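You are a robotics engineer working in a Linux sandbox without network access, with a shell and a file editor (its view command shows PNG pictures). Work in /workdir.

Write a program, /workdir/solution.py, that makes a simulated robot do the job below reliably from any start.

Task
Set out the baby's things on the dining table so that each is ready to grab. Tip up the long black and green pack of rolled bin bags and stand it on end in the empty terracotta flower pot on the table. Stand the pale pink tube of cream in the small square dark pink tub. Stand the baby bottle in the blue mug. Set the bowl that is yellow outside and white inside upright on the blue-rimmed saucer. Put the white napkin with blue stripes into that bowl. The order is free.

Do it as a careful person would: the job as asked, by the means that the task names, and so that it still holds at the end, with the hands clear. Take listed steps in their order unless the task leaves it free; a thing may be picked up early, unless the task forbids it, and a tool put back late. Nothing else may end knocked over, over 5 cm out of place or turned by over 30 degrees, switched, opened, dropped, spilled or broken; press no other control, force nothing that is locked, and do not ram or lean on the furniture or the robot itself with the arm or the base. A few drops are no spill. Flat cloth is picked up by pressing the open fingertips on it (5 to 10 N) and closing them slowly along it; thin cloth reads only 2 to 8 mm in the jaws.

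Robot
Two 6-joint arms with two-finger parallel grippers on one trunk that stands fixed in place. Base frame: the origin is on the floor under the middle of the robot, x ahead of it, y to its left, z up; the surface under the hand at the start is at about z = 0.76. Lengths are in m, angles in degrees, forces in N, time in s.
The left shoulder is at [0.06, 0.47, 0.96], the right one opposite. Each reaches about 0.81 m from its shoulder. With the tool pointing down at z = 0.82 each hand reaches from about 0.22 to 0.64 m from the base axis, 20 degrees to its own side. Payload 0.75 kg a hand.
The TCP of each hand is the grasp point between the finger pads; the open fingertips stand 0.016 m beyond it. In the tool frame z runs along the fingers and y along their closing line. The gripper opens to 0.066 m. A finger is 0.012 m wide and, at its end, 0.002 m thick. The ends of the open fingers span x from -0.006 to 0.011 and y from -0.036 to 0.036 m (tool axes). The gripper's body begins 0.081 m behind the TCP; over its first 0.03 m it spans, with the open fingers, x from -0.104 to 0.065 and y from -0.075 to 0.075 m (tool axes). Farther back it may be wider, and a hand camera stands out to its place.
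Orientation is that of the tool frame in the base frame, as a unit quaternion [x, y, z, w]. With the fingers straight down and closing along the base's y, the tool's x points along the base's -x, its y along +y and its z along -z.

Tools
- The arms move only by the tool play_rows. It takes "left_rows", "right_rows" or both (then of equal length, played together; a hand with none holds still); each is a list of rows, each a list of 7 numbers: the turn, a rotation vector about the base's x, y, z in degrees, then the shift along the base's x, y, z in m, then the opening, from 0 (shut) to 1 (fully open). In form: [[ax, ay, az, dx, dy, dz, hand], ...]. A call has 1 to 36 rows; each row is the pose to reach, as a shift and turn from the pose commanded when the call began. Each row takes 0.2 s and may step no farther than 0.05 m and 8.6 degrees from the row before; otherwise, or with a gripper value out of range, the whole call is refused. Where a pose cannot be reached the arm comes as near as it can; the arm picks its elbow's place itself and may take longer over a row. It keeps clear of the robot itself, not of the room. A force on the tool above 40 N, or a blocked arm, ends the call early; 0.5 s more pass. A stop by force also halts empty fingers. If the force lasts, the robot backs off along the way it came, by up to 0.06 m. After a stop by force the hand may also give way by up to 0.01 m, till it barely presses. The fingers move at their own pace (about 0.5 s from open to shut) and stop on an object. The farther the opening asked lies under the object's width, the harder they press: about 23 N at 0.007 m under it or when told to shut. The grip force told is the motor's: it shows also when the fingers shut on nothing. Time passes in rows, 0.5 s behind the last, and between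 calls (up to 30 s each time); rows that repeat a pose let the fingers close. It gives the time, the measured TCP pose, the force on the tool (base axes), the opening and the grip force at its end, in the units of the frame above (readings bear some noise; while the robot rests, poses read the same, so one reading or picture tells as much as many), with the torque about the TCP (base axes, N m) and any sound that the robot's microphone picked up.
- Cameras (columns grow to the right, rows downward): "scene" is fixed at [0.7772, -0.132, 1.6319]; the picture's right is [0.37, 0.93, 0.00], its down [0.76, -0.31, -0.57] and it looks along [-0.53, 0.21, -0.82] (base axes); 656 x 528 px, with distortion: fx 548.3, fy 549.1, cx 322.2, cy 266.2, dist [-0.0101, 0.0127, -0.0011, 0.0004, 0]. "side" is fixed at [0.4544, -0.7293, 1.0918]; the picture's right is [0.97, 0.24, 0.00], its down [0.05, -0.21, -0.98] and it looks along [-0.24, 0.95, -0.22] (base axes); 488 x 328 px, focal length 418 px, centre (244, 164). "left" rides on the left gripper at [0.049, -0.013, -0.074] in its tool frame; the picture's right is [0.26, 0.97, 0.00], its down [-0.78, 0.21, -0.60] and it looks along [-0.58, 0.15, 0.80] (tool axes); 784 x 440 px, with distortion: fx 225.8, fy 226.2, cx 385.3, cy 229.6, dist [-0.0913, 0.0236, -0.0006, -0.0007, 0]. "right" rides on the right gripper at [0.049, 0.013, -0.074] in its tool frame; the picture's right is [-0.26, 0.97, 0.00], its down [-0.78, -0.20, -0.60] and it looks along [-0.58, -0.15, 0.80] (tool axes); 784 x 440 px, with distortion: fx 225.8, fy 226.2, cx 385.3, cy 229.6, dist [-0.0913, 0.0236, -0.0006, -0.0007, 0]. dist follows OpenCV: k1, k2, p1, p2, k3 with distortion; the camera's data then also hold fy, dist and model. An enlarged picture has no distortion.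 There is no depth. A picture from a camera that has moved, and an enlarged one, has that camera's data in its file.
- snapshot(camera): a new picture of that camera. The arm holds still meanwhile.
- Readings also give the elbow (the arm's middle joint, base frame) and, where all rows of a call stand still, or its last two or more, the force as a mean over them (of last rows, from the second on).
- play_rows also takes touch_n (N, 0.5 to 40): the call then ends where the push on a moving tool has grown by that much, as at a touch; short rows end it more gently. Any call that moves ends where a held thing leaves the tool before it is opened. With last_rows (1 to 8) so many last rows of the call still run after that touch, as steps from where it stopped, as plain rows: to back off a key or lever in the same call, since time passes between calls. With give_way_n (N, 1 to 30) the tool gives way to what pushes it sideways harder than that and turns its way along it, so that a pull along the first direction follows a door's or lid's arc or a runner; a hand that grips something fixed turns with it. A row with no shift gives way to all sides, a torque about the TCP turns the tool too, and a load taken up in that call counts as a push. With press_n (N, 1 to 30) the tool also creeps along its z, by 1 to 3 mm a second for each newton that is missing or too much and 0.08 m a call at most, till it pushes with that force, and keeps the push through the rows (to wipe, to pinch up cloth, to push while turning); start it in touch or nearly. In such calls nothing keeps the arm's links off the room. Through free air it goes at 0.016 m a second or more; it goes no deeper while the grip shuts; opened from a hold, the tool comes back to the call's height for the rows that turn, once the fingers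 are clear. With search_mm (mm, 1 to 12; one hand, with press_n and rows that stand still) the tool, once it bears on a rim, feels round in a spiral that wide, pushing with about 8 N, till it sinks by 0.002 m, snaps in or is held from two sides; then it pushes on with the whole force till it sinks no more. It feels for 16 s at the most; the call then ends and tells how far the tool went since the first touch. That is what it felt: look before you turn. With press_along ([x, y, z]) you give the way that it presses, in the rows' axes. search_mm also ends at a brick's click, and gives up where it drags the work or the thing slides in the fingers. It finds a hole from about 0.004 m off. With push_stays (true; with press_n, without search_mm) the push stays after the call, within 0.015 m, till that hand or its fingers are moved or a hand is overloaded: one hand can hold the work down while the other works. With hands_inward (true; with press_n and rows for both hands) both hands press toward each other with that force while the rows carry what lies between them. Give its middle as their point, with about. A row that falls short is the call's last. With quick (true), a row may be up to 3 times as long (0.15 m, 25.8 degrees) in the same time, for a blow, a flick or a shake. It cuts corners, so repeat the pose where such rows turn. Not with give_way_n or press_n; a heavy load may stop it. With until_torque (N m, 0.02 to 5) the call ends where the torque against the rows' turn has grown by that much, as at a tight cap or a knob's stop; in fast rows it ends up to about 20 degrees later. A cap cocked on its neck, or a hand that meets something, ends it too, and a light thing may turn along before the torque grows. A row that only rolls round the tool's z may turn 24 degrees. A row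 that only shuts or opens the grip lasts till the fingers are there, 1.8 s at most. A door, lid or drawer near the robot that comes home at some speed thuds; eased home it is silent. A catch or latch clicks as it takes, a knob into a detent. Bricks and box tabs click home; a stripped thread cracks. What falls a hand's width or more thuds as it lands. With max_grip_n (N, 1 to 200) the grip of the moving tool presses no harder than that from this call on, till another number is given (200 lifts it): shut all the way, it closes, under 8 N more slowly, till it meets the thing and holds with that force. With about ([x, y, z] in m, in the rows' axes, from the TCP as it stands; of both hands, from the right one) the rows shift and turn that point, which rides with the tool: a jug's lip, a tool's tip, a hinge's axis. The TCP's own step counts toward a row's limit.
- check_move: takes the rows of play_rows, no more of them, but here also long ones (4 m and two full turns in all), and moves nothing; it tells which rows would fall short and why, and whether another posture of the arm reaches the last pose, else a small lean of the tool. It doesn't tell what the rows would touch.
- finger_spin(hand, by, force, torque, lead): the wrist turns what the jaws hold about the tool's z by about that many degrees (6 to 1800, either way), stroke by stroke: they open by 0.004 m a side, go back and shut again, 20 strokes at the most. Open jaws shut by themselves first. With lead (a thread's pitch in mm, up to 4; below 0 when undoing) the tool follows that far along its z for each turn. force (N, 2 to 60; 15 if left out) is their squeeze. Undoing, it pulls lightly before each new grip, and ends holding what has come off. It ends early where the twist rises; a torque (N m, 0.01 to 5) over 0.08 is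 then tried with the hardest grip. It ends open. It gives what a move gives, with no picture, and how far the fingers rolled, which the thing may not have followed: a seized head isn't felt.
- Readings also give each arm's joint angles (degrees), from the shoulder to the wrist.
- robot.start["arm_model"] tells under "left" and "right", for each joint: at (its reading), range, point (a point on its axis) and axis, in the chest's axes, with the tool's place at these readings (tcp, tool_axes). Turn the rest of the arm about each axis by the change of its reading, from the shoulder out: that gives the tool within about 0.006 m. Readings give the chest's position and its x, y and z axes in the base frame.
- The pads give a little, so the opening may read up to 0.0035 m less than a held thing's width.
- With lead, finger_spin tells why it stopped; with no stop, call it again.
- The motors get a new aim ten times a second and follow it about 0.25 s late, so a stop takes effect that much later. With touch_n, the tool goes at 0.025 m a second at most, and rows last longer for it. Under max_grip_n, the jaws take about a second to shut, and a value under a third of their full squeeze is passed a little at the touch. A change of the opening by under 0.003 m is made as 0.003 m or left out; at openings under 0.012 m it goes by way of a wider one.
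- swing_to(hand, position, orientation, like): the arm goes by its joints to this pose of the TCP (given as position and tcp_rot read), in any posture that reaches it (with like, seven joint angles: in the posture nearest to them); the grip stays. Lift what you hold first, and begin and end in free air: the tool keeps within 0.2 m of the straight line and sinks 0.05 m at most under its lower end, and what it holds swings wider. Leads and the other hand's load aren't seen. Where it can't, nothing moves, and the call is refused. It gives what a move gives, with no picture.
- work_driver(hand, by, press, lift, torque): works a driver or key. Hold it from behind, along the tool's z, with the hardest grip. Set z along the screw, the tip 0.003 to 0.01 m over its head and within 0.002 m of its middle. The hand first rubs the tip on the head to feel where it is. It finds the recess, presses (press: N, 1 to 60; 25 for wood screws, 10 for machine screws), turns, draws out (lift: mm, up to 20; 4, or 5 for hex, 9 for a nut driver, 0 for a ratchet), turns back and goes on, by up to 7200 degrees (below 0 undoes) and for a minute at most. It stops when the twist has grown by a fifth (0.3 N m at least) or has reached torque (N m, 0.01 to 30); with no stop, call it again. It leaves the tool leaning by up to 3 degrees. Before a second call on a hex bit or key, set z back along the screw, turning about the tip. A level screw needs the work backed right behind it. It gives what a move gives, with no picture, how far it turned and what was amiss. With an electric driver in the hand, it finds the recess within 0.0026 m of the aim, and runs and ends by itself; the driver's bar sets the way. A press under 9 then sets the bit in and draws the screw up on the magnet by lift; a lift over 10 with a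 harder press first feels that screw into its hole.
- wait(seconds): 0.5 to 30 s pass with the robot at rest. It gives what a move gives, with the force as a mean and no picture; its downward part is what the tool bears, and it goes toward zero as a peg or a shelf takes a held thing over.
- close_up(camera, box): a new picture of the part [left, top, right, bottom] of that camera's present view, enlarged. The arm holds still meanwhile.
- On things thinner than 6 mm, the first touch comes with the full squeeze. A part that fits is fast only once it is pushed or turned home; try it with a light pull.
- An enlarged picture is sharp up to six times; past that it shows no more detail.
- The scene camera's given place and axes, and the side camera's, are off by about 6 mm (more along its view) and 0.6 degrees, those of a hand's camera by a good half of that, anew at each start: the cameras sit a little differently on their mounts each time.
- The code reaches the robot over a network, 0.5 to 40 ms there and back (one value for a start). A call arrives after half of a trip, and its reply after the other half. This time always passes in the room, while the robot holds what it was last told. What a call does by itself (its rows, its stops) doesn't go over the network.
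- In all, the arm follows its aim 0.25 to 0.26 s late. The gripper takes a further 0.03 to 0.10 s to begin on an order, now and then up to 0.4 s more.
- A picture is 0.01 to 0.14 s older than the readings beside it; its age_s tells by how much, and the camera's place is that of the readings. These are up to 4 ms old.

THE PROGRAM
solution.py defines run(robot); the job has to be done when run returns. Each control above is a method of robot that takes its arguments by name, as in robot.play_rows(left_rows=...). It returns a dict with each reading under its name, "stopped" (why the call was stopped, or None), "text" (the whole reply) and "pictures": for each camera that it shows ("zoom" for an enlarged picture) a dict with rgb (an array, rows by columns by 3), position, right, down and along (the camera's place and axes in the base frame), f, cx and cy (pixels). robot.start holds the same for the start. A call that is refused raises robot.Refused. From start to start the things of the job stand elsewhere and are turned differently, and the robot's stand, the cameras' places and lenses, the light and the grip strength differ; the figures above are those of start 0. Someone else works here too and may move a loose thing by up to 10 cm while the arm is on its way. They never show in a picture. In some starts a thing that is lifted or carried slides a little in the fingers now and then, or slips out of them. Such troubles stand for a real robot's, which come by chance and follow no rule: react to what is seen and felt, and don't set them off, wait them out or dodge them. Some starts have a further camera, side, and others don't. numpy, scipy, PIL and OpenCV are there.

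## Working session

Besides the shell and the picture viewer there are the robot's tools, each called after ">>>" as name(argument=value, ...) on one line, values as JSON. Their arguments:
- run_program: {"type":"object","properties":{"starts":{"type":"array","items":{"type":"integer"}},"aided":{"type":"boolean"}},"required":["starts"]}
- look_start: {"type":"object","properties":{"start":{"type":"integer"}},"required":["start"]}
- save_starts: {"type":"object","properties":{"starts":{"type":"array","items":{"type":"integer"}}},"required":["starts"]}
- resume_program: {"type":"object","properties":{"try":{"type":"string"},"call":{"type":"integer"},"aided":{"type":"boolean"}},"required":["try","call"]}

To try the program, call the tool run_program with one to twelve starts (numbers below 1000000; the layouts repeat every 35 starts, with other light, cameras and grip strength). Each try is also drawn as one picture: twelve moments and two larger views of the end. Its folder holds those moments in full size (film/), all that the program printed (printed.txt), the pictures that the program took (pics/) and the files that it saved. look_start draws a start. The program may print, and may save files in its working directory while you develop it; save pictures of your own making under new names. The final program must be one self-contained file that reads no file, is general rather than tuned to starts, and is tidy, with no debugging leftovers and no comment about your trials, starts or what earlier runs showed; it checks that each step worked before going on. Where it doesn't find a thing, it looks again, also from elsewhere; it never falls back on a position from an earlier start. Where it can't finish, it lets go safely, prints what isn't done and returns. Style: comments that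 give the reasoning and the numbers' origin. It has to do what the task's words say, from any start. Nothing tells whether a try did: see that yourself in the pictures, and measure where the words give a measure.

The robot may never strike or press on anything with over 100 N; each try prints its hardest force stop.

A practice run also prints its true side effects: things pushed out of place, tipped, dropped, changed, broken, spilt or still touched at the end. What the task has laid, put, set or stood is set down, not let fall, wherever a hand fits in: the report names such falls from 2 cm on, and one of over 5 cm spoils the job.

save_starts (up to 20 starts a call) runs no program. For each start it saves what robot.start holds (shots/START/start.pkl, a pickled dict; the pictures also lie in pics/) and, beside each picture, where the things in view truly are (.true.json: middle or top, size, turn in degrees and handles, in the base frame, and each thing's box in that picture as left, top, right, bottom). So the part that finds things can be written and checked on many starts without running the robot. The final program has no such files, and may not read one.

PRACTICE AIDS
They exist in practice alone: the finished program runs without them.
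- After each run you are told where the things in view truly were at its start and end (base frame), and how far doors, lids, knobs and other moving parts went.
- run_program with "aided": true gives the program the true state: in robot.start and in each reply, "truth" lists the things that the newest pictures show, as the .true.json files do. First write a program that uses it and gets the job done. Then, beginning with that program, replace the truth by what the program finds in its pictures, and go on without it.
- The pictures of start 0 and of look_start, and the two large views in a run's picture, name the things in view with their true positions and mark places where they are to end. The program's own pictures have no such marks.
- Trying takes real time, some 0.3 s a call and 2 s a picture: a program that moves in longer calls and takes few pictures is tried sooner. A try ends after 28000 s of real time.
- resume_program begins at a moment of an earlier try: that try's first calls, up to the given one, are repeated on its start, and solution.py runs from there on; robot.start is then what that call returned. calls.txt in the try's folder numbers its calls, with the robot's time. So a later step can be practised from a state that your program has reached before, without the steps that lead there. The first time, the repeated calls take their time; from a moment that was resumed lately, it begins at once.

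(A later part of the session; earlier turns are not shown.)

```bash
cd /workdir && cp final_v6.py solution.py && cat build.sh && cat src/d_plan.py
```

```text
#!/bin/bash
cd /workdir
if [ "$1" = final ]; then cat src/[a-z]_*.py > solution.py; else cat src/[a-z]_*.py $1 dev/debug.py > solution.py; fi
python3 -c "import ast;ast.parse(open('solution.py').read())" && wc -l solution.py


# ----------------------------------------------------------------- planning

# Room to keep free beyond the shapes above: the mug's handle, whichever way it points, and the bottle's neck.
KEEP_OFF = {"mug": [Part(rings((50, 18), (70, 38), (70, 60), (52, 77), n=16))],
            "bottle": [Part(rings((27, 80), (24, 120), n=16))]}
BODY_SKIN = np.vstack([skin(points, 0.02) for points in HAND_BODY])
FOREARM_SKIN = skin(FOREARM, 0.025)
SKINS = {name: np.vstack([skin(part.points, 0.015) for part in parts if part.planes is not None])
         for name, parts in SHAPES.items()}

# For each thing: where it goes, the height of its foot there, and its grip force in N.
JOBS = {"tube": ("tub", 0.004, 12), "bottle": ("mug", 0.011, 20), "pack": ("pot", 0.007, 30), "bowl": ("saucer", 0.010, 30)}
STAND_OFF = 0.06        # the hand comes and leaves along its fingers by this much
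LIFT = 0.03
YAWS = np.arange(0, 360, 10)
TOO_TIGHT = 100         # a cost from which a move would touch something


@functools.lru_cache
def hand_skin(width):
    return np.vstack([BODY_SKIN] + [skin(points, 0.012) for points in fingers(width)])


@functools.lru_cache
def swept_skin(width):
    """Points all over the space that the hand sweeps on its way in, too close together for a corner to get between."""
    return np.vstack([skin(np.vstack([points, points - STAND_OFF * UP]), 0.009) for points in fingers(width) + HAND_BODY])


def unease(clearance):
    """Cost of passing this near to something; places are known to some 3 mm."""
    return 20 * np.exp(-np.maximum(clearance, -0.005) / 0.008) + 100 * (clearance < 0.002)


def overhang(table, points):
    """Cost of leaving a thing with its middle near or beyond the rim of what is known to be table."""
    return 300 * np.maximum(table.distance(points) + 0.01, 0)


class Room:
    """Distance to the nearest obstacle, up to FAR, on a grid over the table."""
    CELL, FAR = 0.004, 0.044
    LOW, SIZE = np.array([0.0, -0.4, 0.75]), np.array([190, 270, 70])

    def __init__(self, things):
        axes = [(low + self.CELL * np.arange(n)).astype(np.float32) for low, n in zip(self.LOW, self.SIZE)]
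        x, y, z = np.meshgrid(*axes, indexing="ij", sparse=True)
        plate = np.hypot(np.maximum(x - PLATE_EDGE[0], 0), np.maximum(z - PLATE_EDGE[1], 0))
        # The far side of the table is taken by a plant and, toward the wall on the left, by soft toys.
        beyond = np.minimum(np.minimum(0.72 - x, 0.65 - y), np.maximum(0.61 - x, 0.38 - y))
        # The table's height is known exactly, so a third of the usual distance will do there.
        self.grid = np.minimum(np.minimum(plate, 3 * (z - TABLE)), np.minimum(beyond, self.FAR))
        for thing in things:
            for part in SHAPES[thing.name] + KEEP_OFF.get(thing.name, []):
                if part.planes is not None:
                    corners = thing.pose.apply(part.points)
                    region = tuple(map(slice, self.cell(corners.min(0) - self.FAR), self.cell(corners.max(0) + self.FAR)))
                    points = np.stack(np.meshgrid(*(a[r] for a, r in zip(axes, region)), indexing="ij"), -1)
                    self.grid[region] = np.minimum(self.grid[region], part.distance(thing.pose.local(points)))

    def cell(self, points):
        return np.clip(((points - self.LOW) / self.CELL + 0.5).astype(int), 0, self.SIZE - 1)

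    def clearance(self, poses, points):
        return self.grid[tuple(np.moveaxis(self.cell(poses.apply(points)), -1, 0))].min(-1)

    def cost(self, side, poses, points):
        """Cost of each of an array of tool poses: infinite out of reach; high near obstacles and joint limits,
        with the arm stretched, and with the forearm rolled, where the wrist's play makes the hand's pose less sure."""
        q = joints(poses, side)
        margin = joint_margin(q)
        cost = np.full(len(q), np.inf)
        for some in np.array_split(np.flatnonzero(margin > 0), 1 + len(q) // 500):
            clear = np.minimum(self.clearance(poses[some], points), self.clearance(links(q[some], side)[1], FOREARM_SKIN))
            cost[some] = unease(clear) + 2 * np.exp(-margin[some] / np.radians(6)) + 0.7 * abs(q[some, 3])
        return cost + np.exp((STRAINED - q[:, 2]) / np.radians(7))

    def visit_cost(self, side, tools, width, rise):
        """Cost of coming to the tool poses along the fingers and of rising from them, or the other way round."""
        cost, points = self.cost(side, tools, swept_skin(width)), hand_skin(width)
        some = np.flatnonzero(cost < np.inf)
        cost[some] = np.maximum(cost[some], self.cost(side, tools[some].backed(STAND_OFF), points))
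        cost[some] += self.cost(side, tools[some].shifted(rise * UP), points)
        return cost


def middle(thing):
    return thing.pose.apply(HEIGHT[thing.name] / 2 * UP)


def end_for_end(name):
    return Pose(HEIGHT[name] * UP, turn("x", 180))


def footings(thing):
    """Frames with the origin at the end that is to be the foot and z toward the other end; x is up
    where the thing lies. Only the pack may stand on either end."""
    ends = [thing.pose, thing.pose * end_for_end(thing.name)]
    if not thing.lying:
        return [min(ends, key=lambda end: end.p[2])]
    return [end * Pose(R=turn("z", np.degrees(np.arctan2(end.R[2, 1], end.R[2, 0]))))
            for end in ends[:1 + (thing.name == "pack")]]


def grip_poses(height, around, tilt, flip=0):
    """Tool poses on a thing's axis. At tilt 0 the fingers point to the foot, at 90 square across the axis."""
    return Pose(height[:, None] * UP, turn("z", around) @ turn("y", tilt) @ DOWN @ turn("z", flip))


# The pack is held on the full roll, far enough up to keep the fingers over the pot's rim and its end
# clear of the palm; the bottle by its collar; the tube near its top.
GRIP_HEIGHTS = {"pack": [0.133, 0.143], "bottle": [0.124], "tube": [0.092]}


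def grips(name, lying):
    """Ways to hold a thing, in the frame of its footing: the tool poses as it is taken and as it is
    carried, the cost of each, and the opening to come with."""
    tilts = np.arange(-90, 91, 7.5)
    if name == "bowl":      # the wall 9 mm under the rim, where it leans out by 16 degrees
        around, tilt, flip = grid(YAWS, tilts[abs(tilts) < 55], [0, 180])
        wall = Pose(R=turn("z", around)) * Pose((0, 0.061, 0.056), turn("x", -16))
        poses = wall * grip_poses(0 * tilt, 0, tilt, flip)
        return poses, poses, (tilt / 25) ** 2, np.full(len(tilt), 0.036)
    if lying:
        # The camera had best be on the side that sees the thing (flip 0).
        around, tilt, last, flip, height = grid(np.arange(-15, 16, 5), tilts[tilts >= 45], [30, 45], [0, 180], GRIP_HEIGHTS[name])
        last = tilt if name == "tube" else last
        back = max(0.025 - LYING[name][1], 0) / np.sin(np.radians(tilt))        # keeps the fingertips off the table
        taken, held = (grip_poses(height, around, each, flip).backed(back) for each in (tilt, last))
        cost, width = (around / 15) ** 2 + flip / 60 + ((tilt - last) / 60) ** 2, np.full(len(tilt), WIDEST)
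    else:
        around, tilt, height = grid(np.arange(0, 360, 15 if name == "bottle" else 90), tilts, GRIP_HEIGHTS[name])
        taken = held = grip_poses(height, around, tilt)
        across = (name == "tube") & (around % 180 == 0)     # across its thickness the tube has twice the play
        cost, width = (tilt / 50) ** 2 + 2.0 * ~across, np.where(across, 0.056, WIDEST)
    for poses in (taken, held):
        cost = cost + unease(np.min([part.distance(poses.apply(BODY_SKIN)).min(-1) for part in SHAPES[name][:2]], 0)) / 2
    return taken, held, cost, width


def swings(thing):
    """Held lightly near one end, a lying thing swings down between the pads as that end is raised.
    Only the tube is too light for that: it is lifted as it lies and turned in the air."""
    return thing.lying and thing.name != "tube"


def tipping(thing, footing, taken, held):
    """Tool poses, straight up, that raise a lying thing to 65 degrees while its foot stays on the table.

    First it swings in the fingers, while gravity's lever is long; then the hand turns with it."""
    angles = np.linspace(0, 65, 9)
    turned = footing * Pose(R=turn("y", angles))
    lowest = turned.apply(footing.local(thing.pose.apply(SKINS[thing.name])))[..., 2].min(1)
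    swing = taken.step_to(held)
    tools = turned * taken.stepped(np.minimum(np.radians(angles) / (np.linalg.norm(swing[:3]) + 1e-6), 1)[:, None] * swing)
    return Pose(tools.p[0] + (tools.p[:, 2] - tools.p[0, 2] + lowest[0] - lowest)[:, None] * UP, tools.R)


def hover_height(name):
    """Height above its seat at which the thing's foot clears the rim by 20 mm."""
    return HEIGHT[JOBS[name][0]] - JOBS[name][1] + 0.02


def seats(name):
    """The ways in which the thing's footing can end, in its holder's frame. The pack cannot stand free on its
    sealed edge: it is leant against the pot's rim, with its foot toward that side so that it stays steep."""
    yaw, toward = grid(YAWS, [-1, 1] if name == "pack" else [0])
    return Pose(JOBS[name][1] * UP, turn("z", yaw)) * Pose(np.outer(toward, [0.01, 0, 0]), turn("y", 9 * toward))


class Plan:
    """One way to take a thing: the arm and its opening, the thing's footing (in its own frame), and the
    tool's pose on that footing as the thing is taken and as it is carried."""

    def __init__(self, cost=np.inf, side=None, width=None, footing=None, taken=None, held=None):
        self.cost, self.side, self.width = cost, side, width
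        self.footing, self.taken, self.held = footing, taken, held

    def grasp(self, thing):
        return thing.pose * self.footing * self.taken

    def raising(self, thing):
        """Tool poses from the grasp until the thing is on end, with its foot still where it rests."""
        if swings(thing):
            return tipping(thing, thing.pose * self.footing, self.taken, self.held)
        return stack([self.grasp(thing)] * 2)


def taking_costs(thing, room, choices, failed=()):
    """For each arm, footing and opening, the cost of all the grips; those like a failed plan's cost more."""
    taken, _, own_cost, widths = choices
    for side in SHOULDER:
        for footing in footings(thing):
            for width in np.unique(widths):
                these = np.flatnonzero((widths == width) & (own_cost < 20))
                tools = footing * taken[these]
                cost = own_cost[these] + room.visit_cost(side, tools, width, LIFT)
                for plan in failed:
                    cost += 4 * (plan.side == side) * (abs(tools.R - plan.grasp(thing).R).max((1, 2)) < 0.25)
                order = np.argsort(cost)
                yield side, footing, width, these[order], cost[order]


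def plan_move(thing, holder, room, failed=()):
    """The cheapest way to take the thing and to set it into its holder."""
    name, best = thing.name, Plan()
    taken, held, _, _ = choices = grips(name, thing.lying)
    for side, footing, width, these, cost in taking_costs(thing, room, choices, failed):
        for k, so_far in zip(these[:60], cost):
            if so_far + 1 >= best.cost:
                break
            plan = Plan(so_far, side, width, thing.pose.inv() * footing, taken[k], held[k])
            path, placed = plan.raising(thing), holder.pose * seats(name) * held[k]
            swing = abs(joints(placed, side) - joints(path[-1], side)).max(1)
            plan.cost += (room.visit_cost(side, placed, width, hover_height(name)) + 0.5 * swing).min()
            plan.cost += room.cost(side, path[1:], hand_skin(width)).max() if swings(thing) else 0
            best = min(best, plan, key=lambda each: each.cost)
    return best


# Where a lying thing is pinched to draw it out: tilts, heights from its footing, and how far short of its axis.
PINCHES = {"pack": ([60, 75, 90], [0.105, 0.125, 0.145], [0.008, 0.012]),
           "bottle": ([60, 90, 120], [0.015, 0.04, 0.07, 0.124], [0.004, 0.012]),
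           "tube": ([60, 90, 120], [0.015, 0.055, 0.095], [0.012])}


def plan_drag(thing, room, table, failed=()):
    """Close to the base plate or to other things there is no room to take a lying thing and tip it up.
    A shallow, slanting pinch anywhere along it is enough to draw it out. Returns that pinch and where to take it."""
    name, best = thing.name, Plan()
    around, flip, tilt, height, back = grid(np.arange(-40, 41, 5), [0, 180], *PINCHES[name])
    pinches = grip_poses(height, around, tilt, flip).backed(back)
    cost = (around / (10 if name == "tube" else 30)) ** 2 + 200 * back + 20 * abs(height - HEIGHT[name] / 2)
    choices = pinches, pinches, cost, np.full(len(back), WIDEST if name == "bottle" else 0.06)
    for side, footing, width, these, cost in taking_costs(thing, room, choices, failed):
        if cost[0] < best.cost:
            best = Plan(cost[0], side, width, thing.pose.inv() * footing, pinches[these[0]])
    if best.cost > TOO_TIGHT:
        return Plan(), None
    pinch, body = best.grasp(thing), thing.pose.apply(SKINS[name])
    yaw, dx, dy = grid([-40, -20, -10, 0, 10, 20, 40], np.arange(-0.07, 0.071, 0.01), np.arange(-0.08, 0.081, 0.02))
    goals = Pose(pinch.p + np.c_[dx, dy, 0 * dx], turn("z", yaw) @ pinch.R)
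    body = pinch.local(body[body[:, 2] > TABLE + 0.012])
    cost = 30 * np.hypot(dx, dy) + abs(yaw) / 20 + room.visit_cost(best.side, goals, best.width, LIFT) / 2
    cost += overhang(table, goals.apply(pinch.local(middle(thing))[None])[:, 0])
    for poses in (pinch.stepped(pinch.step_to(goals) / 2), goals):
        cost += (unease(room.clearance(poses, body)) + room.cost(best.side, poses, hand_skin(0.05))) / 2
    choices = grips(name, True)
    few = np.argsort(cost)[:50]
    drawn = [Body(goals[k] * pinch.inv() * thing.pose, name) for k in few]
    later = [min(costs[0] for *_, costs in taking_costs(each, room, choices)) for each in drawn]
    return best, goals[few[np.argmin(cost[few] + 2 * np.array(later))]]


def within_reach(poses, side, stretch=STRETCH):
    """The poses, drawn level toward the shoulder as far as the arm's length asks."""
    wrist = poses.backed(TO_TCP).p - SHOULDER[side]
    allowed = np.sqrt(np.maximum(stretch ** 2 - wrist[..., 2:] ** 2, 1e-4))
    return poses.shifted(wrist * [1, 1, 0] * np.minimum(allowed / np.linalg.norm(wrist[..., :2], axis=-1, keepdims=True) - 1, 0))


def plan_route(side, start, end, room, points):
    """A path up, across and down: the lowest and shortest that keeps the points (tool frame) clear.

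    The hand turns as it would with all joints running evenly, so no joint meets its limit on the way."""
    s = np.linspace(0, 1, 30)[:, None]
    turned = links(joints(start, side) * (1 - s) + joints(end, side) * s, side)[2].R
    aside = np.sin(np.pi * s) * unit(np.cross(UP, end.p - start.p))
    best = (np.inf, None)
    for bulge in (0, 0.05, -0.05, 0.1, -0.1, 0.15, -0.15):
        level = Pose(start.p * (1 - s) + end.p * s + bulge * aside, turned)
        lowest = level.apply(points)[..., 2:].min(1)
        for floor, stretch in zip(*grid(TABLE + np.arange(0.035, 0.26, 0.02), [STRETCH, EASY_STRETCH])):
            across = within_reach(level.shifted(np.maximum(floor - lowest, 0) * UP), side, stretch)
            path = stack([*straight(start, across[0])[:-1], *across, *straight(across[-1], end)[1:]])
            lengths = np.linalg.norm(np.diff(path.p, axis=0), axis=1)
            cost = np.minimum(room.cost(side, path, points), 1000)[1:]
            jump = abs(np.diff(joints(path, side), axis=0)).max()
            total = (cost * (lengths + 0.002)).sum() / 0.05 + 8 * lengths.sum() + 1000 * (jump > 0.6)
            best = min(best, (total, path), key=lambda pair: pair[0])
    return best
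```

```bash
cd /workdir && cat src/f_job.py
```

```text
# ------------------------------------------------------------------ the job

# An idle hand waits over the base plate, out of the other arm's way and of the cameras' view of the table.
REST = {side: Pose((0.17, 0.32 * sign, 1.06), turn("z", -40 * sign) @ DOWN) for side, sign in (("left", 1), ("right", -1))}
# Places to look from for a thing that is not found; they are above anything on the table.
LOOKOUTS = [(side, Pose((x, y, 1.04), turn("z", yaw) @ DOWN)) for side, x, y, yaw in (
    ("left", 0.19, 0.16, -10), ("right", 0.20, -0.12, 10), ("left", 0.33, 0.34, -20), ("right", 0.36, -0.05, 30))]
# From here a hand's camera has the middle of the table behind the fingers.
BACKDROP = {"left": Pose((0.22, 0.22, 1.04), turn("z", 10) @ DOWN), "right": Pose((0.22, -0.07, 1.04), turn("z", 20) @ DOWN)}
# What the opening reads with the thing in the fingers; shut on nothing it reads under EMPTY.
GRIP_WIDTH = {"tube": (0.015, 0.05), "bottle": (0.04, 0.059), "pack": (0.035, 0.058), "bowl": (0.0012, 0.02)}
EMPTY = 0.0005
LIGHT_GRIP = 9          # N: holds the pack's weight several times over, but lets it swing
NAPKIN_HANGS = 0.33     # a fold or two open as it is lifted, and it hangs up to 0.25 m; the bowl's rim adds 0.07
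TRIES = 5


def attempt(step, *arguments):
    """Run a step; returns whether it went through."""
    try:
        step(*arguments)
    except Trouble as trouble:
        print("Trouble:", trouble)
        return False
    return True


def held_by(world, arm):
    return [thing for thing in world.all() if thing.carrier is arm]


def travel(world, arm, goal):
    """Take the hand, and what it holds, to a pose along a clear route."""
    load = held_by(world, arm)
    room = Room([thing for thing in world.all() if thing not in load])
    points = np.vstack([hand_skin(arm.width if load else max(arm.width, arm.opening * WIDEST))]
                       + [thing.place.apply(SKINS[thing.name]) for thing in load])
    arm.follow(plan_route(arm.name, arm.pose, goal, room, points)[1], 0.02 if load else 0.03)


def rest(world, arm):
    if arm.miss(REST[arm.name]) > 0.05:
        arm.opening = 1.0
        travel(world, arm, REST[arm.name])


def use(world, side):
    """The arm on that side, once the other one is out of its way."""
    rest(world, world.arms["right" if side == "left" else "left"])
    return world.arms[side]


def seat_camera(world, side):
    """Measure where the hand's camera sits; it can be 10 mm from where it is said to."""
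    arm, pictures = use(world, side), [world.robot.start["pictures"][side]]
    for pose in [BACKDROP[side]] + [pose for each, pose in LOOKOUTS if each == side]:
        attempt(travel, world, arm, pose)
        pictures.append(world.robot.snapshot(camera=side)["pictures"][side])
        mount, share = true_mount(pictures, arm.mount)
        if share > 0.85:
            break
    arm.mount = mount


def look_around(world, satisfied):
    for side, pose in LOOKOUTS:
        if not satisfied():
            arm = use(world, side)
            travel(world, arm, pose)
            world.look(arm)


def require(world, *names):
    """Look for whatever is missing, as it may be in the way; the named things cannot be done without."""
    look_around(world, lambda: not world.missing())
    for name in set(names) & set(world.missing()):
        raise Trouble("the %s is not found" % name)


def reach(world, thing, plan):
    """Bring the open hand round the thing, looking on the way. False if the plan no longer holds."""
    arm, planned, moves = use(world, plan.side), plan.grasp(thing), world.moves
    travel(world, arm, within_reach(planned.backed(STAND_OFF).shifted(LIFT * UP), arm.name))
    arm.opening = plan.width / WIDEST       # only now: at first the fingers may still be round what they let go
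    for distance in (STAND_OFF, STAND_OFF / 2, 0):
        world.look(arm, thing.name)
        if world.moves > moves or apart(planned, plan.grasp(thing)) > 0.025:
            if not distance:
                arm.go(arm.pose.backed(STAND_OFF / 2))
            return False
        if distance:
            arm.go(plan.grasp(thing).backed(distance))
    # Fingertips that come to the table stop the move, but may well be near enough by then.
    attempt(arm.go, plan.grasp(thing), 0.012, 5)
    if arm.miss(plan.grasp(thing)) > 0.008:
        raise Trouble("the hand did not get to the " + thing.name)
    return True


def grip(arm, name, force):
    arm.set_width(0, max_grip_n=force)
    low, high = GRIP_WIDTH[name]
    if not low < arm.width < high:
        raise Trouble("the fingers did not close on the " + name)


def check_hold(arm, name):
    if arm.width < EMPTY:
        raise Slip("the %s is not in the fingers" % name)


def release(world, arm, thing, width, carrier=None):
    arm.set_width(width)
    thing.hand_to(carrier)
    world.doubt.reset(thing, thing.leeway(6))
    arm.go(arm.pose.backed(STAND_OFF))
    world.look(arm, thing.name)


def draw_out(world, thing, plan, goal):
    """Slide a lying thing to where the fingers can get round it."""
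    arm, step = world.arms[plan.side], plan.grasp(thing).step_to(goal)
    if reach(world, thing, plan):
        grip(arm, thing.name, min(JOBS[thing.name][2], 15))
        start = arm.pose
        arm.go(plan.grasp(thing).stepped(step).shifted(0.001 * UP), 0.006, tries=2)
        step = start.step_to(arm.pose) * [0, 0, 1, 1, 1, 0]
        thing.place = start.stepped(step) * start.inv() * thing.pose
        release(world, arm, thing, plan.width)


def approach(world, name, tried):
    """Plan how to take the thing and bring the hand round it. Plans that were tried before are avoided."""
    drags = []
    for _ in range(7):
        thing, holder, room = world.things[name], world.things[JOBS[name][0]], Room(world.all(name))
        plan = plan_move(thing, holder, room, tried)
        if thing.lying and plan.cost > 25 and len(drags) < 3:
            drag, goal = plan_drag(thing, room, world.table, drags)
            if drag.cost + 10 < plan.cost and apart(drag.grasp(thing), goal) > 0.005:
                drags.append(drag)
                draw_out(world, thing, drag, goal)
                continue
        if plan.cost > TOO_TIGHT:
            raise Trouble("there is no room to take the " + name)
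        tried.append(plan)
        if reach(world, thing, plan):
            return plan
        tried.pop()
    raise Trouble("the %s does not stay in place" % name)


def lift(world, arm, thing):
    """Raise a held thing off the table, or right out of its holder if it is in that."""
    holder = world.things[JOBS[thing.name][0]]
    foot = min(thing.pose.apply(SKINS[thing.name]), key=lambda point: point[2]) - holder.pose.p
    rise = max(LIFT, (HEIGHT[holder.name] + 0.02 - foot[2]) * (np.hypot(*foot[:2]) < 0.05))
    arm.go(within_reach(arm.pose.shifted(rise * UP), arm.name), 0.01)


def set_down(world, thing, plan):
    """Carry the thing over its holder, line it up by eye, lower it and let go."""
    name, arm = thing.name, world.arms[plan.side]
    holder, hover = world.things[JOBS[name][0]], hover_height(name)

    def goal(seat, height=0.0):
        return (holder.pose * seat * (thing.place * plan.footing).inv()).shifted(height * UP)

    def above(seat):
        return (arm.pose.p - goal(seat).p)[2]

    def off(seat):
        """How far the foot is from over its seat, and half a millimetre more for each degree of wrong lean."""
        step = (thing.pose * plan.footing).step_to(holder.pose * seat)
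        return np.linalg.norm(step[3:5]) + 0.03 * np.linalg.norm(step[:3])

    seat, entered = None, max(hover - 0.035, 0.01)
    for repeat in range(9):
        # A thing with play in its holder need not be exact, and the pictures are less sure once its foot is hidden.
        leeway = max(0.008, PLAY[name][0] * (0.25 + 0.04 * repeat))
        check_hold(arm, name)
        world.look(arm, name, *[holder.name] * (seat is not None))
        if seat is None or off(seat) > 0.025:
            goals = goal(seats(name))
            cost = Room(world.all(name)).visit_cost(arm.name, goals, plan.width, hover)
            if cost.min() > TOO_TIGHT:
                raise Trouble("the %s cannot be set down as it is held" % name)
            seat = seats(name)[np.argmin(cost + 0.5 * abs(joints(goals, arm.name) - arm.q).max(1))]
            travel(world, arm, goal(seat, hover))
        elif off(seat) < leeway and above(seat) < entered + 0.008:
            break
        else:
            # In stages, so that a thing that did land on the rim is not pressed on it: over the rim, just inside.
            arm.go(goal(seat, entered if off(seat) < 0.6 * leeway else hover - 0.008), 0.008, tries=2)
    else:
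        raise Trouble("the %s would not line up with the %s" % (name, holder.name))
    arm.go(goal(seat, 0.004), 0.008)
    arm.go(goal(seat, -0.003), 0.004, tries=2)
    check_hold(arm, name)
    if above(seat) > 0.012:
        raise Trouble("the %s does not go down" % name)
    release(world, arm, thing, plan.width, holder)


def put_back(world, thing, plan, path):
    """Leave a held thing on the table, the way it was raised, at the nearest place that is clear."""
    arm, room = world.arms[plan.side], Room(world.all(thing.name))
    body = (path[-1] * thing.place).apply(SKINS[thing.name])
    path = path.shifted((TABLE - body[:, 2].min()) * UP)
    shifts = np.c_[tuple(grid(np.arange(-0.2, 0.21, 0.02), np.arange(-0.2, 0.21, 0.02), [0.0]))]
    body = (path[0] * (plan.footing * plan.taken).inv()).apply(SKINS[thing.name])
    cost = 20 * np.linalg.norm(shifts, axis=1) + room.visit_cost(arm.name, path[0].shifted(shifts), plan.width, LIFT)
    cost += unease(room.clearance(Pose(shifts), body[body[:, 2] > TABLE + 0.012])) + overhang(world.table, body.mean(0) + shifts)
    path = path.shifted(shifts[cost.argmin()])
    travel(world, arm, path[-1].shifted(LIFT * UP))
    arm.go(path[-1], 0.006, tries=2)
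    arm.set_width(0, rows=1, max_grip_n=LIGHT_GRIP)
    arm.follow(path[::-1], 0.008)


def set_out(world, name, tried):
    """Take one of the solid things, tip it up if it lies, and stand it in its holder."""
    require(world, name, JOBS[name][0])
    if world.seated(name):
        return
    plan = approach(world, name, tried)
    arm, thing, force = world.arms[plan.side], world.things[name], JOBS[name][2]
    path, tipped = plan.raising(thing), swings(thing)
    grip(arm, name, LIGHT_GRIP if tipped else force)
    thing.hand_to(arm)
    world.doubt.reset(thing, thing.leeway(3))
    for repeat in range(3):
        try:
            if tipped and not repeat:
                arm.follow(path, 0.01)
                arm.go(path[-1])
                thing.place = (plan.footing * plan.held).inv()
            else:
                lift(world, arm, thing)
            if tipped:
                arm.set_width(0, rows=1, max_grip_n=force)
            return set_down(world, thing, plan)
        except Trouble as trouble:
            if isinstance(trouble, Slip) or thing.carrier is not arm:
                raise
            print("Trying again:", trouble)
    put_back(world, thing, plan, path)
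    raise Trouble("the %s was put back, to be taken another way" % name)


def hand_over(world, arm, place, height, across=None):
    """The easiest pose with the fingers straight down at a place, closing along `across` if that is given."""
    poses = Pose(place * [1, 1, 0] + height * UP, turn("z", YAWS) @ DOWN)
    in_bowl = "bowl" in world.things and np.linalg.norm((place - world.things["bowl"].pose.p)[:2]) < 0.03
    cost = Room(world.all("bowl", "saucer") if in_bowl else world.all()).visit_cost(arm.name, poses, WIDEST, 0.1)
    cost += 0.5 * abs(joints(poses, arm.name) - arm.q).max(1)
    if across is not None:
        cost += 12 * np.linalg.norm(np.cross(poses.R[..., 1], across), axis=1)
    if cost.min() > TOO_TIGHT:
        raise Trouble("there is no room for the hand at the napkin")
    return poses[cost.argmin()]


def pinch_off_table(world, arm):
    """Gather the napkin in its middle, along its length: across its width the folds make it too stiff."""
    pose = None
    for _ in range(5):
        look_around(world, lambda: len(world.napkin()))
        cloth = world.napkin()
        if not len(cloth):
            raise Trouble("the napkin is not found")
        lengthwise = np.linalg.svd(cloth - cloth.mean(0), full_matrices=False)[2][0]
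        last, pose = pose, hand_over(world, use(world, arm.name), cloth.mean(0), TABLE + 0.024, lengthwise)
        if last is not None and apart(last, pose) < 0.04:
            break
        arm.opening = 1.0
        travel(world, arm, pose.shifted(0.1 * UP))
        world.look(arm)
    else:
        raise Trouble("the napkin does not stay in place")
    arm.go(pose.shifted(0.02 * UP))
    arm.go(pose)
    # A second stroke gathers it further and catches more layers, so that it opens less when lifted.
    for stroke in range(4):
        if stroke:
            arm.play(np.zeros((4, 6)), 1.0)
        arm.play(np.zeros((8, 6)), 1.0, press_n=8)
        arm.play(np.zeros((17, 6)), np.maximum(1 - np.arange(1, 18) / 14, 0), press_n=8, max_grip_n=200)
        if stroke and arm.width > EMPTY:
            break


def pinch_in_bowl(world, arm, toward):
    """Take hold of the folds that stand up in the bowl, with the fingertips just clear of its floor."""
    bowl = world.things["bowl"].pose.p
    arm.opening = 0.05 / WIDEST
    pose = hand_over(world, arm, bowl + 0.008 * toward, bowl[2] + 0.031, toward)
    travel(world, arm, pose.shifted(0.09 * UP))
    arm.go(pose, 0.008, tries=2)
    arm.set_width(0, rows=6, max_grip_n=200)


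def inspect_bowl(world, arm):
    """Look into the bowl from above. Returns whether the napkin shows in it, and the way it hangs out, if it does."""
    for _ in range(3):
        bowl = world.things["bowl"].pose.p
        pose = hand_over(world, arm, bowl, bowl[2] + 0.04).shifted(0.18 * UP)
        arm.opening = 1.0
        travel(world, arm, pose)
        world.look(arm, "bowl")
        if np.linalg.norm(world.things["bowl"].pose.p - bowl) < 0.02:
            break
    share, outside = world.napkin_at_bowl()
    # Stripes cover a fifth of the cloth. A corner over the rim shows as some 5 cm2; a flap down the outside, 12 or more.
    inside, hangs_out = share > 0.03, np.linalg.norm(outside, axis=1).sum() > 0.0008
    world.napkin_stowed = inside and not hangs_out
    return inside, unit(outside.sum(0)) if hangs_out else np.zeros(3)


def lower_napkin(world, arm, aside):
    """Lift the pinched napkin until it hangs free, and let it down into the bowl until the pinch is near its floor."""
    arm.go(within_reach(arm.pose.shifted((TABLE + NAPKIN_HANGS - arm.pose.p[2]) * UP), arm.name), 0.02)
    for _ in range(3):
        check_hold(arm, "napkin")
        bowl = world.things["bowl"].pose.p
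        pose = hand_over(world, arm, bowl, bowl[2] + 0.04)
        travel(world, arm, pose.shifted((NAPKIN_HANGS - 0.04) * UP + aside))
        world.look(arm)
        if np.linalg.norm(world.things["bowl"].pose.p - bowl) < 0.015:
            break
    check_hold(arm, "napkin")
    arm.go(pose.shifted(0.1 * UP + aside), 0.015)
    arm.go(pose.shifted(world.things["bowl"].pose.p - bowl))


def stow_napkin(world, tried):
    """Put the napkin into the bowl, or put it in anew if it hangs out."""
    require(world, "bowl")
    arm = use(world, "left" if np.vstack([world.things["bowl"].pose.p, world.napkin()])[:, 1].mean() > 0 else "right")
    inside, hangs_out = inspect_bowl(world, arm) if tried else (False, np.zeros(3))
    if world.napkin_stowed:
        return
    tried.append(inside and not (tried[-1] and len(world.napkin())))       # where one way failed, the other is next
    if tried[-1]:
        pinch_in_bowl(world, arm, hangs_out)
    else:
        pinch_off_table(world, arm)
    check_hold(arm, "napkin")
    taken = arm.pose
    # A part that hung out before is likely to hang to that side again, so the hand keeps to the other.
    if not attempt(lower_napkin, world, arm, -0.02 * hangs_out) and arm.width > EMPTY:
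        travel(world, arm, taken.shifted(0.02 * UP))
    arm.set_width(0.04)
    arm.go(within_reach(arm.pose.shifted(0.1 * UP), arm.name))
    inspect_bowl(world, arm)


def get_clear(world, arm):
    """Open the hand and draw it back or up, whichever is freer. What it held has to be found again."""
    arm.set_width(min(max(arm.width + 0.025, arm.opening * WIDEST), WIDEST))
    room, points = Room(world.all()), hand_skin(arm.width)
    ways = [straight(arm.pose, within_reach(arm.pose.backed(back).shifted((STAND_OFF - back) * UP), arm.name))
            for back in (STAND_OFF, STAND_OFF / 2, 0)]
    for thing in held_by(world, arm):
        world.lose(thing.name)
    arm.follow(min(ways, key=lambda way: np.minimum(room.cost(arm.name, way, points), 200).sum()), 0.01)
    arm.go(within_reach(arm.pose.shifted(STAND_OFF * UP), arm.name), 0.02)


def stand_back(world, in_trouble):
    """Take both hands to rest and look at everything."""
    for arm in world.arms.values():
        if held_by(world, arm) or in_trouble and arm.pose.p[2] < TABLE + 0.22:
            get_clear(world, arm)
    for arm in world.arms.values():
        rest(world, arm)
    for arm in world.arms.values():
        world.look(arm, *JOBS)
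    world.lose_doubtful()


def run(robot):
    world = World(robot)
    for side in world.arms:
        attempt(seat_camera, world, side)
    for arm in world.arms.values():
        attempt(rest, world, arm)
    world.survey()
    tried, tries = {name: [] for name in [*JOBS, "napkin"]}, dict.fromkeys([*JOBS, "napkin"], 0)

    def pending():
        return [name for name in world.undone() if tries[name] < TRIES]

    while pending():
        # What has failed waits for the rest, which may make room for it; the napkin needs the bowl in place.
        name = min(pending(), key=lambda each: TRIES if each == "napkin" else tries[each])
        tries[name] += 1
        if name == "napkin":
            went_through = attempt(stow_napkin, world, tried[name])
        else:
            world.napkin_stowed &= name != "bowl"
            went_through = attempt(set_out, world, name, tried[name])
        if not went_through or not pending():
            for in_trouble in (not went_through, True, True):
                if attempt(stand_back, world, in_trouble):
                    break
    print("Not done: " + ", ".join(world.undone()) if world.undone() else "All five things are set out.")
```

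```bash
cd /workdir && cat src/a_shapes.py src/c_arm.py
```

```text
"""Set out the baby's things: pack into the pot, tube into the tub, bottle into the mug, bowl onto
the saucer, napkin into the bowl.

Each thing is known by its shape and colours. Its pose is found by laying its outline on the edges in the
pictures; the same fit corrects the cameras and the hands, which lie some way from where they are read.
Grips and routes are chosen by their clearance. The hand looks again before it closes and before it lets
go, and a step that fails is taken up anew from what the pictures then show.
"""
import copy
import functools

import cv2
import numpy as np
from scipy.spatial import ConvexHull
from scipy.spatial.transform import Rotation

TABLE = 0.76                    # height of the table top (task sheet)
UP = np.array([0.0, 0.0, 1.0])


# ---------------------------------------------------------------- geometry

def rotation(vector):
    return Rotation.from_rotvec(vector.reshape(-1, 3)).as_matrix().reshape(vector.shape + (3,))


def turn(axis, degrees):
    return rotation(np.radians(degrees)[..., None] * np.eye(3)["xyz".index(axis)])


def unit(v):
    return v / max(np.linalg.norm(v), 1e-9)


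def grid(*ranges):
    return [values.ravel() for values in np.meshgrid(*ranges)]


class Pose:
    """A rigid frame, or an array of them; a * b is the frame b, given in a, seen from outside."""

    def __init__(self, p=(0, 0, 0), R=np.eye(3)):
        p, R = np.array(p, float), np.array(R, float)
        self.p, self.R = p + 0 * R[..., 0], R + 0 * p[..., None]        # one for each of the other

    def __getitem__(self, index):
        return Pose(self.p[index], self.R[index])

    def __mul__(self, other):
        return Pose((self.R @ other.p[..., None])[..., 0] + self.p, self.R @ other.R)

    def inv(self):
        return Pose(R=self.R.swapaxes(-1, -2)) * Pose(-self.p)

    def apply(self, points):
        return points @ self.R.swapaxes(-1, -2) + (self.p if self.p.ndim == 1 else self.p[..., None, :])

    def local(self, points):
        return (points - self.p) @ self.R

    def shifted(self, by):
        return Pose(self.p + by, self.R)

    def backed(self, by):
        """Moved back along its own z."""
        return self.shifted(-np.asarray(by)[..., None] * self.R[..., 2])

    def step_to(self, other):
        """Turn (rotation vector, rad) and shift that lead to the other pose, in base axes."""
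        return np.concatenate([Rotation.from_matrix(other.R @ self.R.swapaxes(-1, -2)).as_rotvec(), other.p - self.p], -1)

    def stepped(self, step):
        return Pose(self.p + step[..., 3:], rotation(step[..., :3]) @ self.R)


def stack(poses):
    return Pose([pose.p for pose in poses], [pose.R for pose in poses])


# ------------------------------------------------------------------ shapes

def rings(*profile, half=(0, 0), n=40):
    """Points of a round body from (radius, height) pairs in mm; half pulls it out to a rounded box."""
    a = (np.arange(n) + 0.5) * 2 * np.pi / n
    c, s = np.cos(a), np.sin(a)
    return np.vstack([np.c_[r * c + half[0] * np.sign(c), r * s + half[1] * np.sign(s), np.full(n, z)]
                      for r, z in profile]) / 1000


def box(x, y, z):
    """Corners of a box from three ranges in mm."""
    return np.array([[a, b, c] for a in x for b in y for c in z]) / 1000


def skin(points, spacing):
    """Points all over the surface of a convex set, about `spacing` apart."""
    shares = np.random.default_rng(0).dirichlet([0.3] * 3, 200)
    dense = (shares @ points[ConvexHull(points).simplices]).reshape(-1, 3)
    return np.vstack([points, dense[np.unique(np.round(dense / spacing), axis=0, return_index=True)[1]]])


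class Part:
    """A convex piece of a thing. Its outline in a picture is an edge with `colour` inside,
    or, for colour "line", a thin blue line."""

    def __init__(self, points, colour=None):
        self.points, self.colour = points, colour
        self.middle = points.mean(0)
        self.radius = np.linalg.norm(points - self.middle, axis=1).max()
        solid = np.ptp(points[:, 2]) > 0
        self.planes = np.unique(ConvexHull(points).equations.round(5), axis=0) if solid else None

    def distance(self, points):
        """Distance from the piece, a little too small near its corners; below 0 inside."""
        return (points @ self.planes[:, :3].T + self.planes[:, 3]).max(-1)

    def blocks(self, points, eye, grown):
        """Which of the sight lines from the points to the eye pass through the piece."""
        a = points @ self.planes[:, :3].T + self.planes[:, 3] - grown
        b = eye @ self.planes[:, :3].T + self.planes[:, 3] - grown
        t = a / np.where(a == b, 1e-12, a - b)
        enter, leave = np.where(a > 0, t, 0).max(1), np.where(b > 0, t, 1).min(1)
        return (enter < leave) & ~((a > 0) & (b > 0)).any(1)


# The pack's body: a roll that is pinched flat toward the two sealed ends.
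ROLL = np.vstack([rings((24.5, 29), (24.5, 161)) * [1.03, 1, 1], rings((24.5, 14), (24.5, 176)) * [0.1, 1, 1]])

# Sizes in mm, measured in enlarged pictures. The origin is the middle of the foot, z the axis.
SHAPES = {
    "tub": [Part(rings((5, 0), (7.5, 65), half=(29.5, 34.5), n=16), "crimson")],
    "pot": [Part(rings((59.5, 85), (59.5, 108)), "clay"), Part(rings((39.3, 0), (56, 85)), "clay")],
    "mug": [Part(rings((36, 90)), "china"), Part(rings((37.6, 90)), "line"),
            Part(rings((23.5, 0), (35.5, 26), (38.3, 90)))],
    "bowl": [Part(rings((61.3, 65.5)), "white"), Part(rings((30, 0), (47, 22), (58, 40), (65, 65)))],
    "saucer": [Part(rings((35, 0), (68, 16), (68, 18)), "white"), Part(rings((63, 18)), "line")],
    "tube": [Part(rings((1, 0), (4, 2), (6.6, 7), (6.6, 103), (4, 108), (1, 110), half=(15.5, 5.5), n=16), "pink")],
    "bottle": [Part(rings((23, 0), (26.5, 5), (26.5, 86)), "white"),
               Part(rings((24, 116), (24, 130), (22, 132)), "salmon"),
               Part(rings((15.5, 132), (5, 164), n=12))],
    "pack": [Part(ROLL, "wrapper"), Part(box((-1, 1), (-25, 25), (0, 190)), "wrapper"),
             Part(np.vstack([ROLL[ROLL[:, 1] > 0.010], box((0,), (11, 25), (0, 190))]), "green")],
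    "tissue box": [Part(box((-110, 110), (-62, 62), (0, 68)), "blue"), Part(box((-95, 95), (-35, 35), (68, 85)))],
}
HEIGHT = {name: max(part.points[:, 2].max() for part in parts) for name, parts in SHAPES.items()}
SYMMETRY = {"tub": 180, "tube": 180, "tissue box": 180, "pack": 360}     # turn that looks the same; the others are round
LYING = {"pack": (turn("y", -90), 0.026), "tube": (turn("x", 90), 0.0125), "bottle": (turn("y", -90), 0.027)}


def resting(name, lying, x, y, yaw):
    """Pose of a thing that stands or lies on the table with its middle over x, y."""
    if not lying:
        return Pose((x, y, TABLE), turn("z", yaw))
    R, height = LYING[name]
    return Pose((x, y, TABLE + height), turn("z", yaw) @ R) * Pose((0, 0, -HEIGHT[name] / 2))


# Cuts through a finger in mm: z, range of x, range of y from the gripping face.
FINGER = [(16, (-4, 7), (0, 2)), (-32, (-21, 20), (2, 24)), (-46, (-26, 29), (4, 27)), (-78, (-21, 21), (5, 28))]
FINGER_END = [(16, (-1.3, 8.5), (0.1, 2.7)), (-20, (-15.5, 15.3), (4.3, 20)), (-46, (-27, 29), (2, 28))]


def fingers(width, cuts=FINGER):
    """Both fingers in the tool frame, as convex pieces from the tip back. They taper both ways."""
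    cuts = [box(x, y, (z,)) for z, x, y in cuts]
    return [(np.vstack(pair) + [0, width / 2, 0]) * [1, side, 1] for pair in zip(cuts, cuts[1:]) for side in (-1, 1)]


WIDEST = 0.066      # full opening of the gripper
SHAPES["fingers"] = [Part(points, "black" if i < 2 else None) for i, points in enumerate(fingers(WIDEST, FINGER_END))]

# The rest of the hand in the tool frame: rail, motor, the two camera housings, wrist.
HAND_BODY = [box((-22, 22), (-76, 76), (-101, -75)), box((-38, 30), (-22, 22), (-137, -88)),
             box((-113, -38), (-22, 22), (-141, -100)), box((20, 64), (-27, 27), (-92, -71)),
             box((-38, 38), (-38, 38), (-235, -135))]

FOREARM = box((-38, 38), (-38, 38), (0, 290))
UPPER_ARM = box((-35, 85), (-50, 50), (0, 330))
PLATE_EDGE = (0.181, 0.835)     # x and z of the front edge of the black plate that the arms stand on


# --------------------------------------------------------------------- arms

# The arm as robot.start["arm_model"] describes it: waist, shoulder, elbow and a three-axis wrist.
SHOULDER = {"left": np.array([0.06, 0.47, 0.96]), "right": np.array([0.06, -0.47, 0.96])}
TO_ELBOW, TO_WRIST, TO_TCP = np.array([0.06, 0, 0.3]), 0.3, 0.2
# Joint friction reads as a force along the arm that grows as the elbow straightens: some 24 N at
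# an elbow angle of 75 degrees, 32 N at 55, and the 40 N that stop a call at about 42.
STRAINED = np.radians(50)
STRETCH, EASY_STRETCH = 0.585, 0.555        # wrist from shoulder, at elbow angles of 42 and 59 degrees
# Joint ranges in degrees, less a margin; the wrist also stays bent, away from its singular posture.
LIMITS = np.radians([(-100, 100), (-60, 64), (25, 165), (-150, 150), (14, 118), (-165, 165)]).T
# A joint starts to move only once its command leads it by this much (measured, in degrees).
FRICTION = np.radians([0.2, 0.9, 0.6, 0.1, 0.35, 0.2]) * 0.8
DOWN = np.diag([-1.0, 1.0, -1.0])       # fingers straight down, closing along y


class Trouble(Exception):
    """A step did not work out; it is taken up again from a new look."""


class Slip(Trouble):
    """What the hand held is gone."""


class Strain(Trouble):
    """A stop by force with the arm so far stretched that the joints' friction alone can cause it."""


def links(q, side):
    """Frames of the upper arm, the forearm and the tool for joint angles (..., 6)."""
    a = np.moveaxis(np.degrees(q), -1, 0)
    upper = Pose(SHOULDER[side], turn("z", a[0]) @ turn("y", a[1]))
    fore = upper * Pose(TO_ELBOW, turn("y", a[2])) * Pose(R=turn("z", a[3]))
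    return upper, fore, fore * Pose(TO_WRIST * UP, turn("y", a[4]) @ turn("z", a[5])) * Pose(TO_TCP * UP)


def joints(pose, side):
    """Joint angles for a tool pose, elbow up. Beyond its reach the arm comes out straight."""
    x, y, z = np.moveaxis(pose.backed(TO_TCP).p - SHOULDER[side], -1, 0)
    upper, crook = np.linalg.norm(TO_ELBOW), np.arctan2(TO_ELBOW[0], TO_ELBOW[2])
    bend = np.arccos(np.clip((x * x + y * y + z * z - upper ** 2 - TO_WRIST ** 2) / (2 * upper * TO_WRIST), -1, 1))
    waist, elbow = np.arctan2(y, x), bend + crook
    shoulder = np.arctan2(np.hypot(x, y), z) - np.arctan2(TO_WRIST * np.sin(bend), upper + TO_WRIST * np.cos(bend)) - crook
    M = turn("y", -np.degrees(shoulder + elbow)) @ turn("z", -np.degrees(waist)) @ pose.R
    return np.stack([waist, shoulder, elbow, np.arctan2(M[..., 1, 2], M[..., 0, 2]),
                     np.arccos(np.clip(M[..., 2, 2], -1, 1)), np.arctan2(M[..., 2, 1], -M[..., 2, 0])], -1)


def joint_margin(q):
    return np.minimum(q - LIMITS[0], LIMITS[1] - q).min(-1)


def straight(start, end, count=8):
    return start.stepped(np.linspace(0, 1, count)[:, None] * start.step_to(end))


def apart(a, b):
    """Distance between two poses; a turn counts as it shows 0.1 m from the origin."""
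    step = a.step_to(b)
    return np.hypot(0.1 * np.linalg.norm(step[:3]), np.linalg.norm(step[3:]))


class Arm(Body):
    """One arm. The hand truly lies up to 6 degrees from where it is read; that is carried as an
    offset on each joint, which the pictures of the hand's camera keep correcting."""

    def __init__(self, robot, side):
        super().__init__(None, side)
        self.robot, self.offset, self.lead = robot, np.zeros(6), np.zeros(6)
        self.opening, self.travelled = 1.0, np.zeros(6)
        self.read(robot.start)
        self.mount = self.pose.inv() * camera_pose(robot.start["pictures"][side])

    def read(self, reply):
        turned = Rotation.from_quat(reply[self.name + "_tcp_rot"]).as_matrix()
        self.q = joints(Pose(reply[self.name + "_position"], turned), self.name)
        self.width = reply[self.name + "_gripper_width"]
        self.correct(0)

    def correct(self, step):
        self.offset = self.offset + step
        self.place = links(self.q + self.offset, self.name)[2]

    def basis(self):
        return self.pose.step_to(links(self.q + self.offset + 1e-5 * np.eye(6), self.name)[2]).T / 1e-5

    def pieces(self):
        """The arm as convex point sets in the base frame."""
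        upper, fore, tool = links(self.q + self.offset, self.name)
        return [upper.apply(UPPER_ARM), fore.apply(FOREARM)] + [tool.apply(p) for p in fingers(self.width) + HAND_BODY]

    def play(self, steps, openings, **options):
        rows = np.c_[np.degrees(steps[:, :3]), steps[:, 3:], np.ones(len(steps)) * openings]
        try:
            reply = self.robot.play_rows(**{self.name + "_rows": rows.tolist()}, **options)
        except self.robot.Refused as refusal:
            raise Trouble(refusal) from None
        before = self.q
        self.read(reply)
        self.travelled += abs(self.q - before)
        self.opening = rows[-1, 6]
        if reply["stopped"] or any("out of reach" in key for key in reply):
            self.lead = np.zeros(6)
            reason = reply["stopped"] or "the %s arm fell short" % self.name
            strained = "force" in reason and self.q[2] < STRAINED + np.radians(5)
            raise (Slip if "left the tool" in reason else Strain if strained else Trouble)(reason)
        return reply

    def follow(self, path, pace):
        """Move along an array of true tool poses. A stretched arm that is stopped goes on from where it is."""
        for _ in range(3):
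            try:
                return self.drive(path, pace)
            except Strain:
                nearest = np.argmin([self.miss(pose) for pose in path[:-1]])
                path = stack([self.pose, *path[nearest + 1:]])
        self.drive(path, pace)

    def drive(self, path, pace):
        """Play the rows for a path, about `pace` metres and at most 5 degrees each."""
        way = joints(path, self.name) - self.offset
        way[0] = self.q
        steps = path[:-1].step_to(path[1:])
        turns = np.maximum(np.linalg.norm(steps[:, :3], axis=1), abs(np.diff(way, axis=0)).max(1))
        run = np.r_[0, np.cumsum(np.maximum(np.linalg.norm(steps[:, 3:], axis=1) / pace, turns / np.radians(5)) + 1e-6)]
        # One more row at each end for a soft start and stop.
        count = int(np.ceil(run[-1])) + 2
        advance = np.cumsum(np.minimum(np.minimum(np.arange(count), np.arange(count)[::-1]) + 0.5, 1.5))
        wanted = np.stack([np.interp(advance / advance[-1] * run[-1], run, angles) for angles in way.T], 1)
        # The arm's sag changes along a long way, so the last rows of one are a call of their own that makes up for it.
        cut = count - 6 if count > 16 else count
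        reached = self.q
        for part in np.array_split(wanted[:cut], -(-cut // 36)) + [wanted[cut:]] * (cut < count):
            start, last, commands = links(self.q + self.lead, self.name)[2], self.q, []
            fading = np.maximum(1 - np.arange(1, len(part) + 1) / 4, 0)[:, None] * (self.q - reached)
            reached = part[-1]
            for q in part + fading:
                # Each joint's command leads it in the way it is to go, so that friction leaves no lag.
                self.lead = self.lead + np.clip(np.clip(self.lead + 5 * (q - last), -FRICTION, FRICTION) - self.lead,
                                                -FRICTION, FRICTION)
                commands.append(q + self.lead)
                last = q
            self.play(start.step_to(links(np.array(commands), self.name)[2]), self.opening)

    def miss(self, pose):
        return apart(self.pose, pose)

    def go(self, pose, pace=0.012, tries=1):
        """Straight move. The joints stick and slip by some millimetres, so with more tries it is
        repeated until it happens to end well: within 2 mm, and 1.5 mm more for each repeat."""
        for repeat in range(tries):
            self.follow(straight(self.pose, pose), pace)
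            if self.miss(pose) < 0.002 + 0.0015 * repeat:
                break

    def set_width(self, width, rows=3, **options):
        openings = np.linspace(self.opening, width / WIDEST, rows + 1)[1:]
        return self.play(np.zeros((rows + 2, 6)), np.r_[openings, openings[-1], openings[-1]], **options)
```

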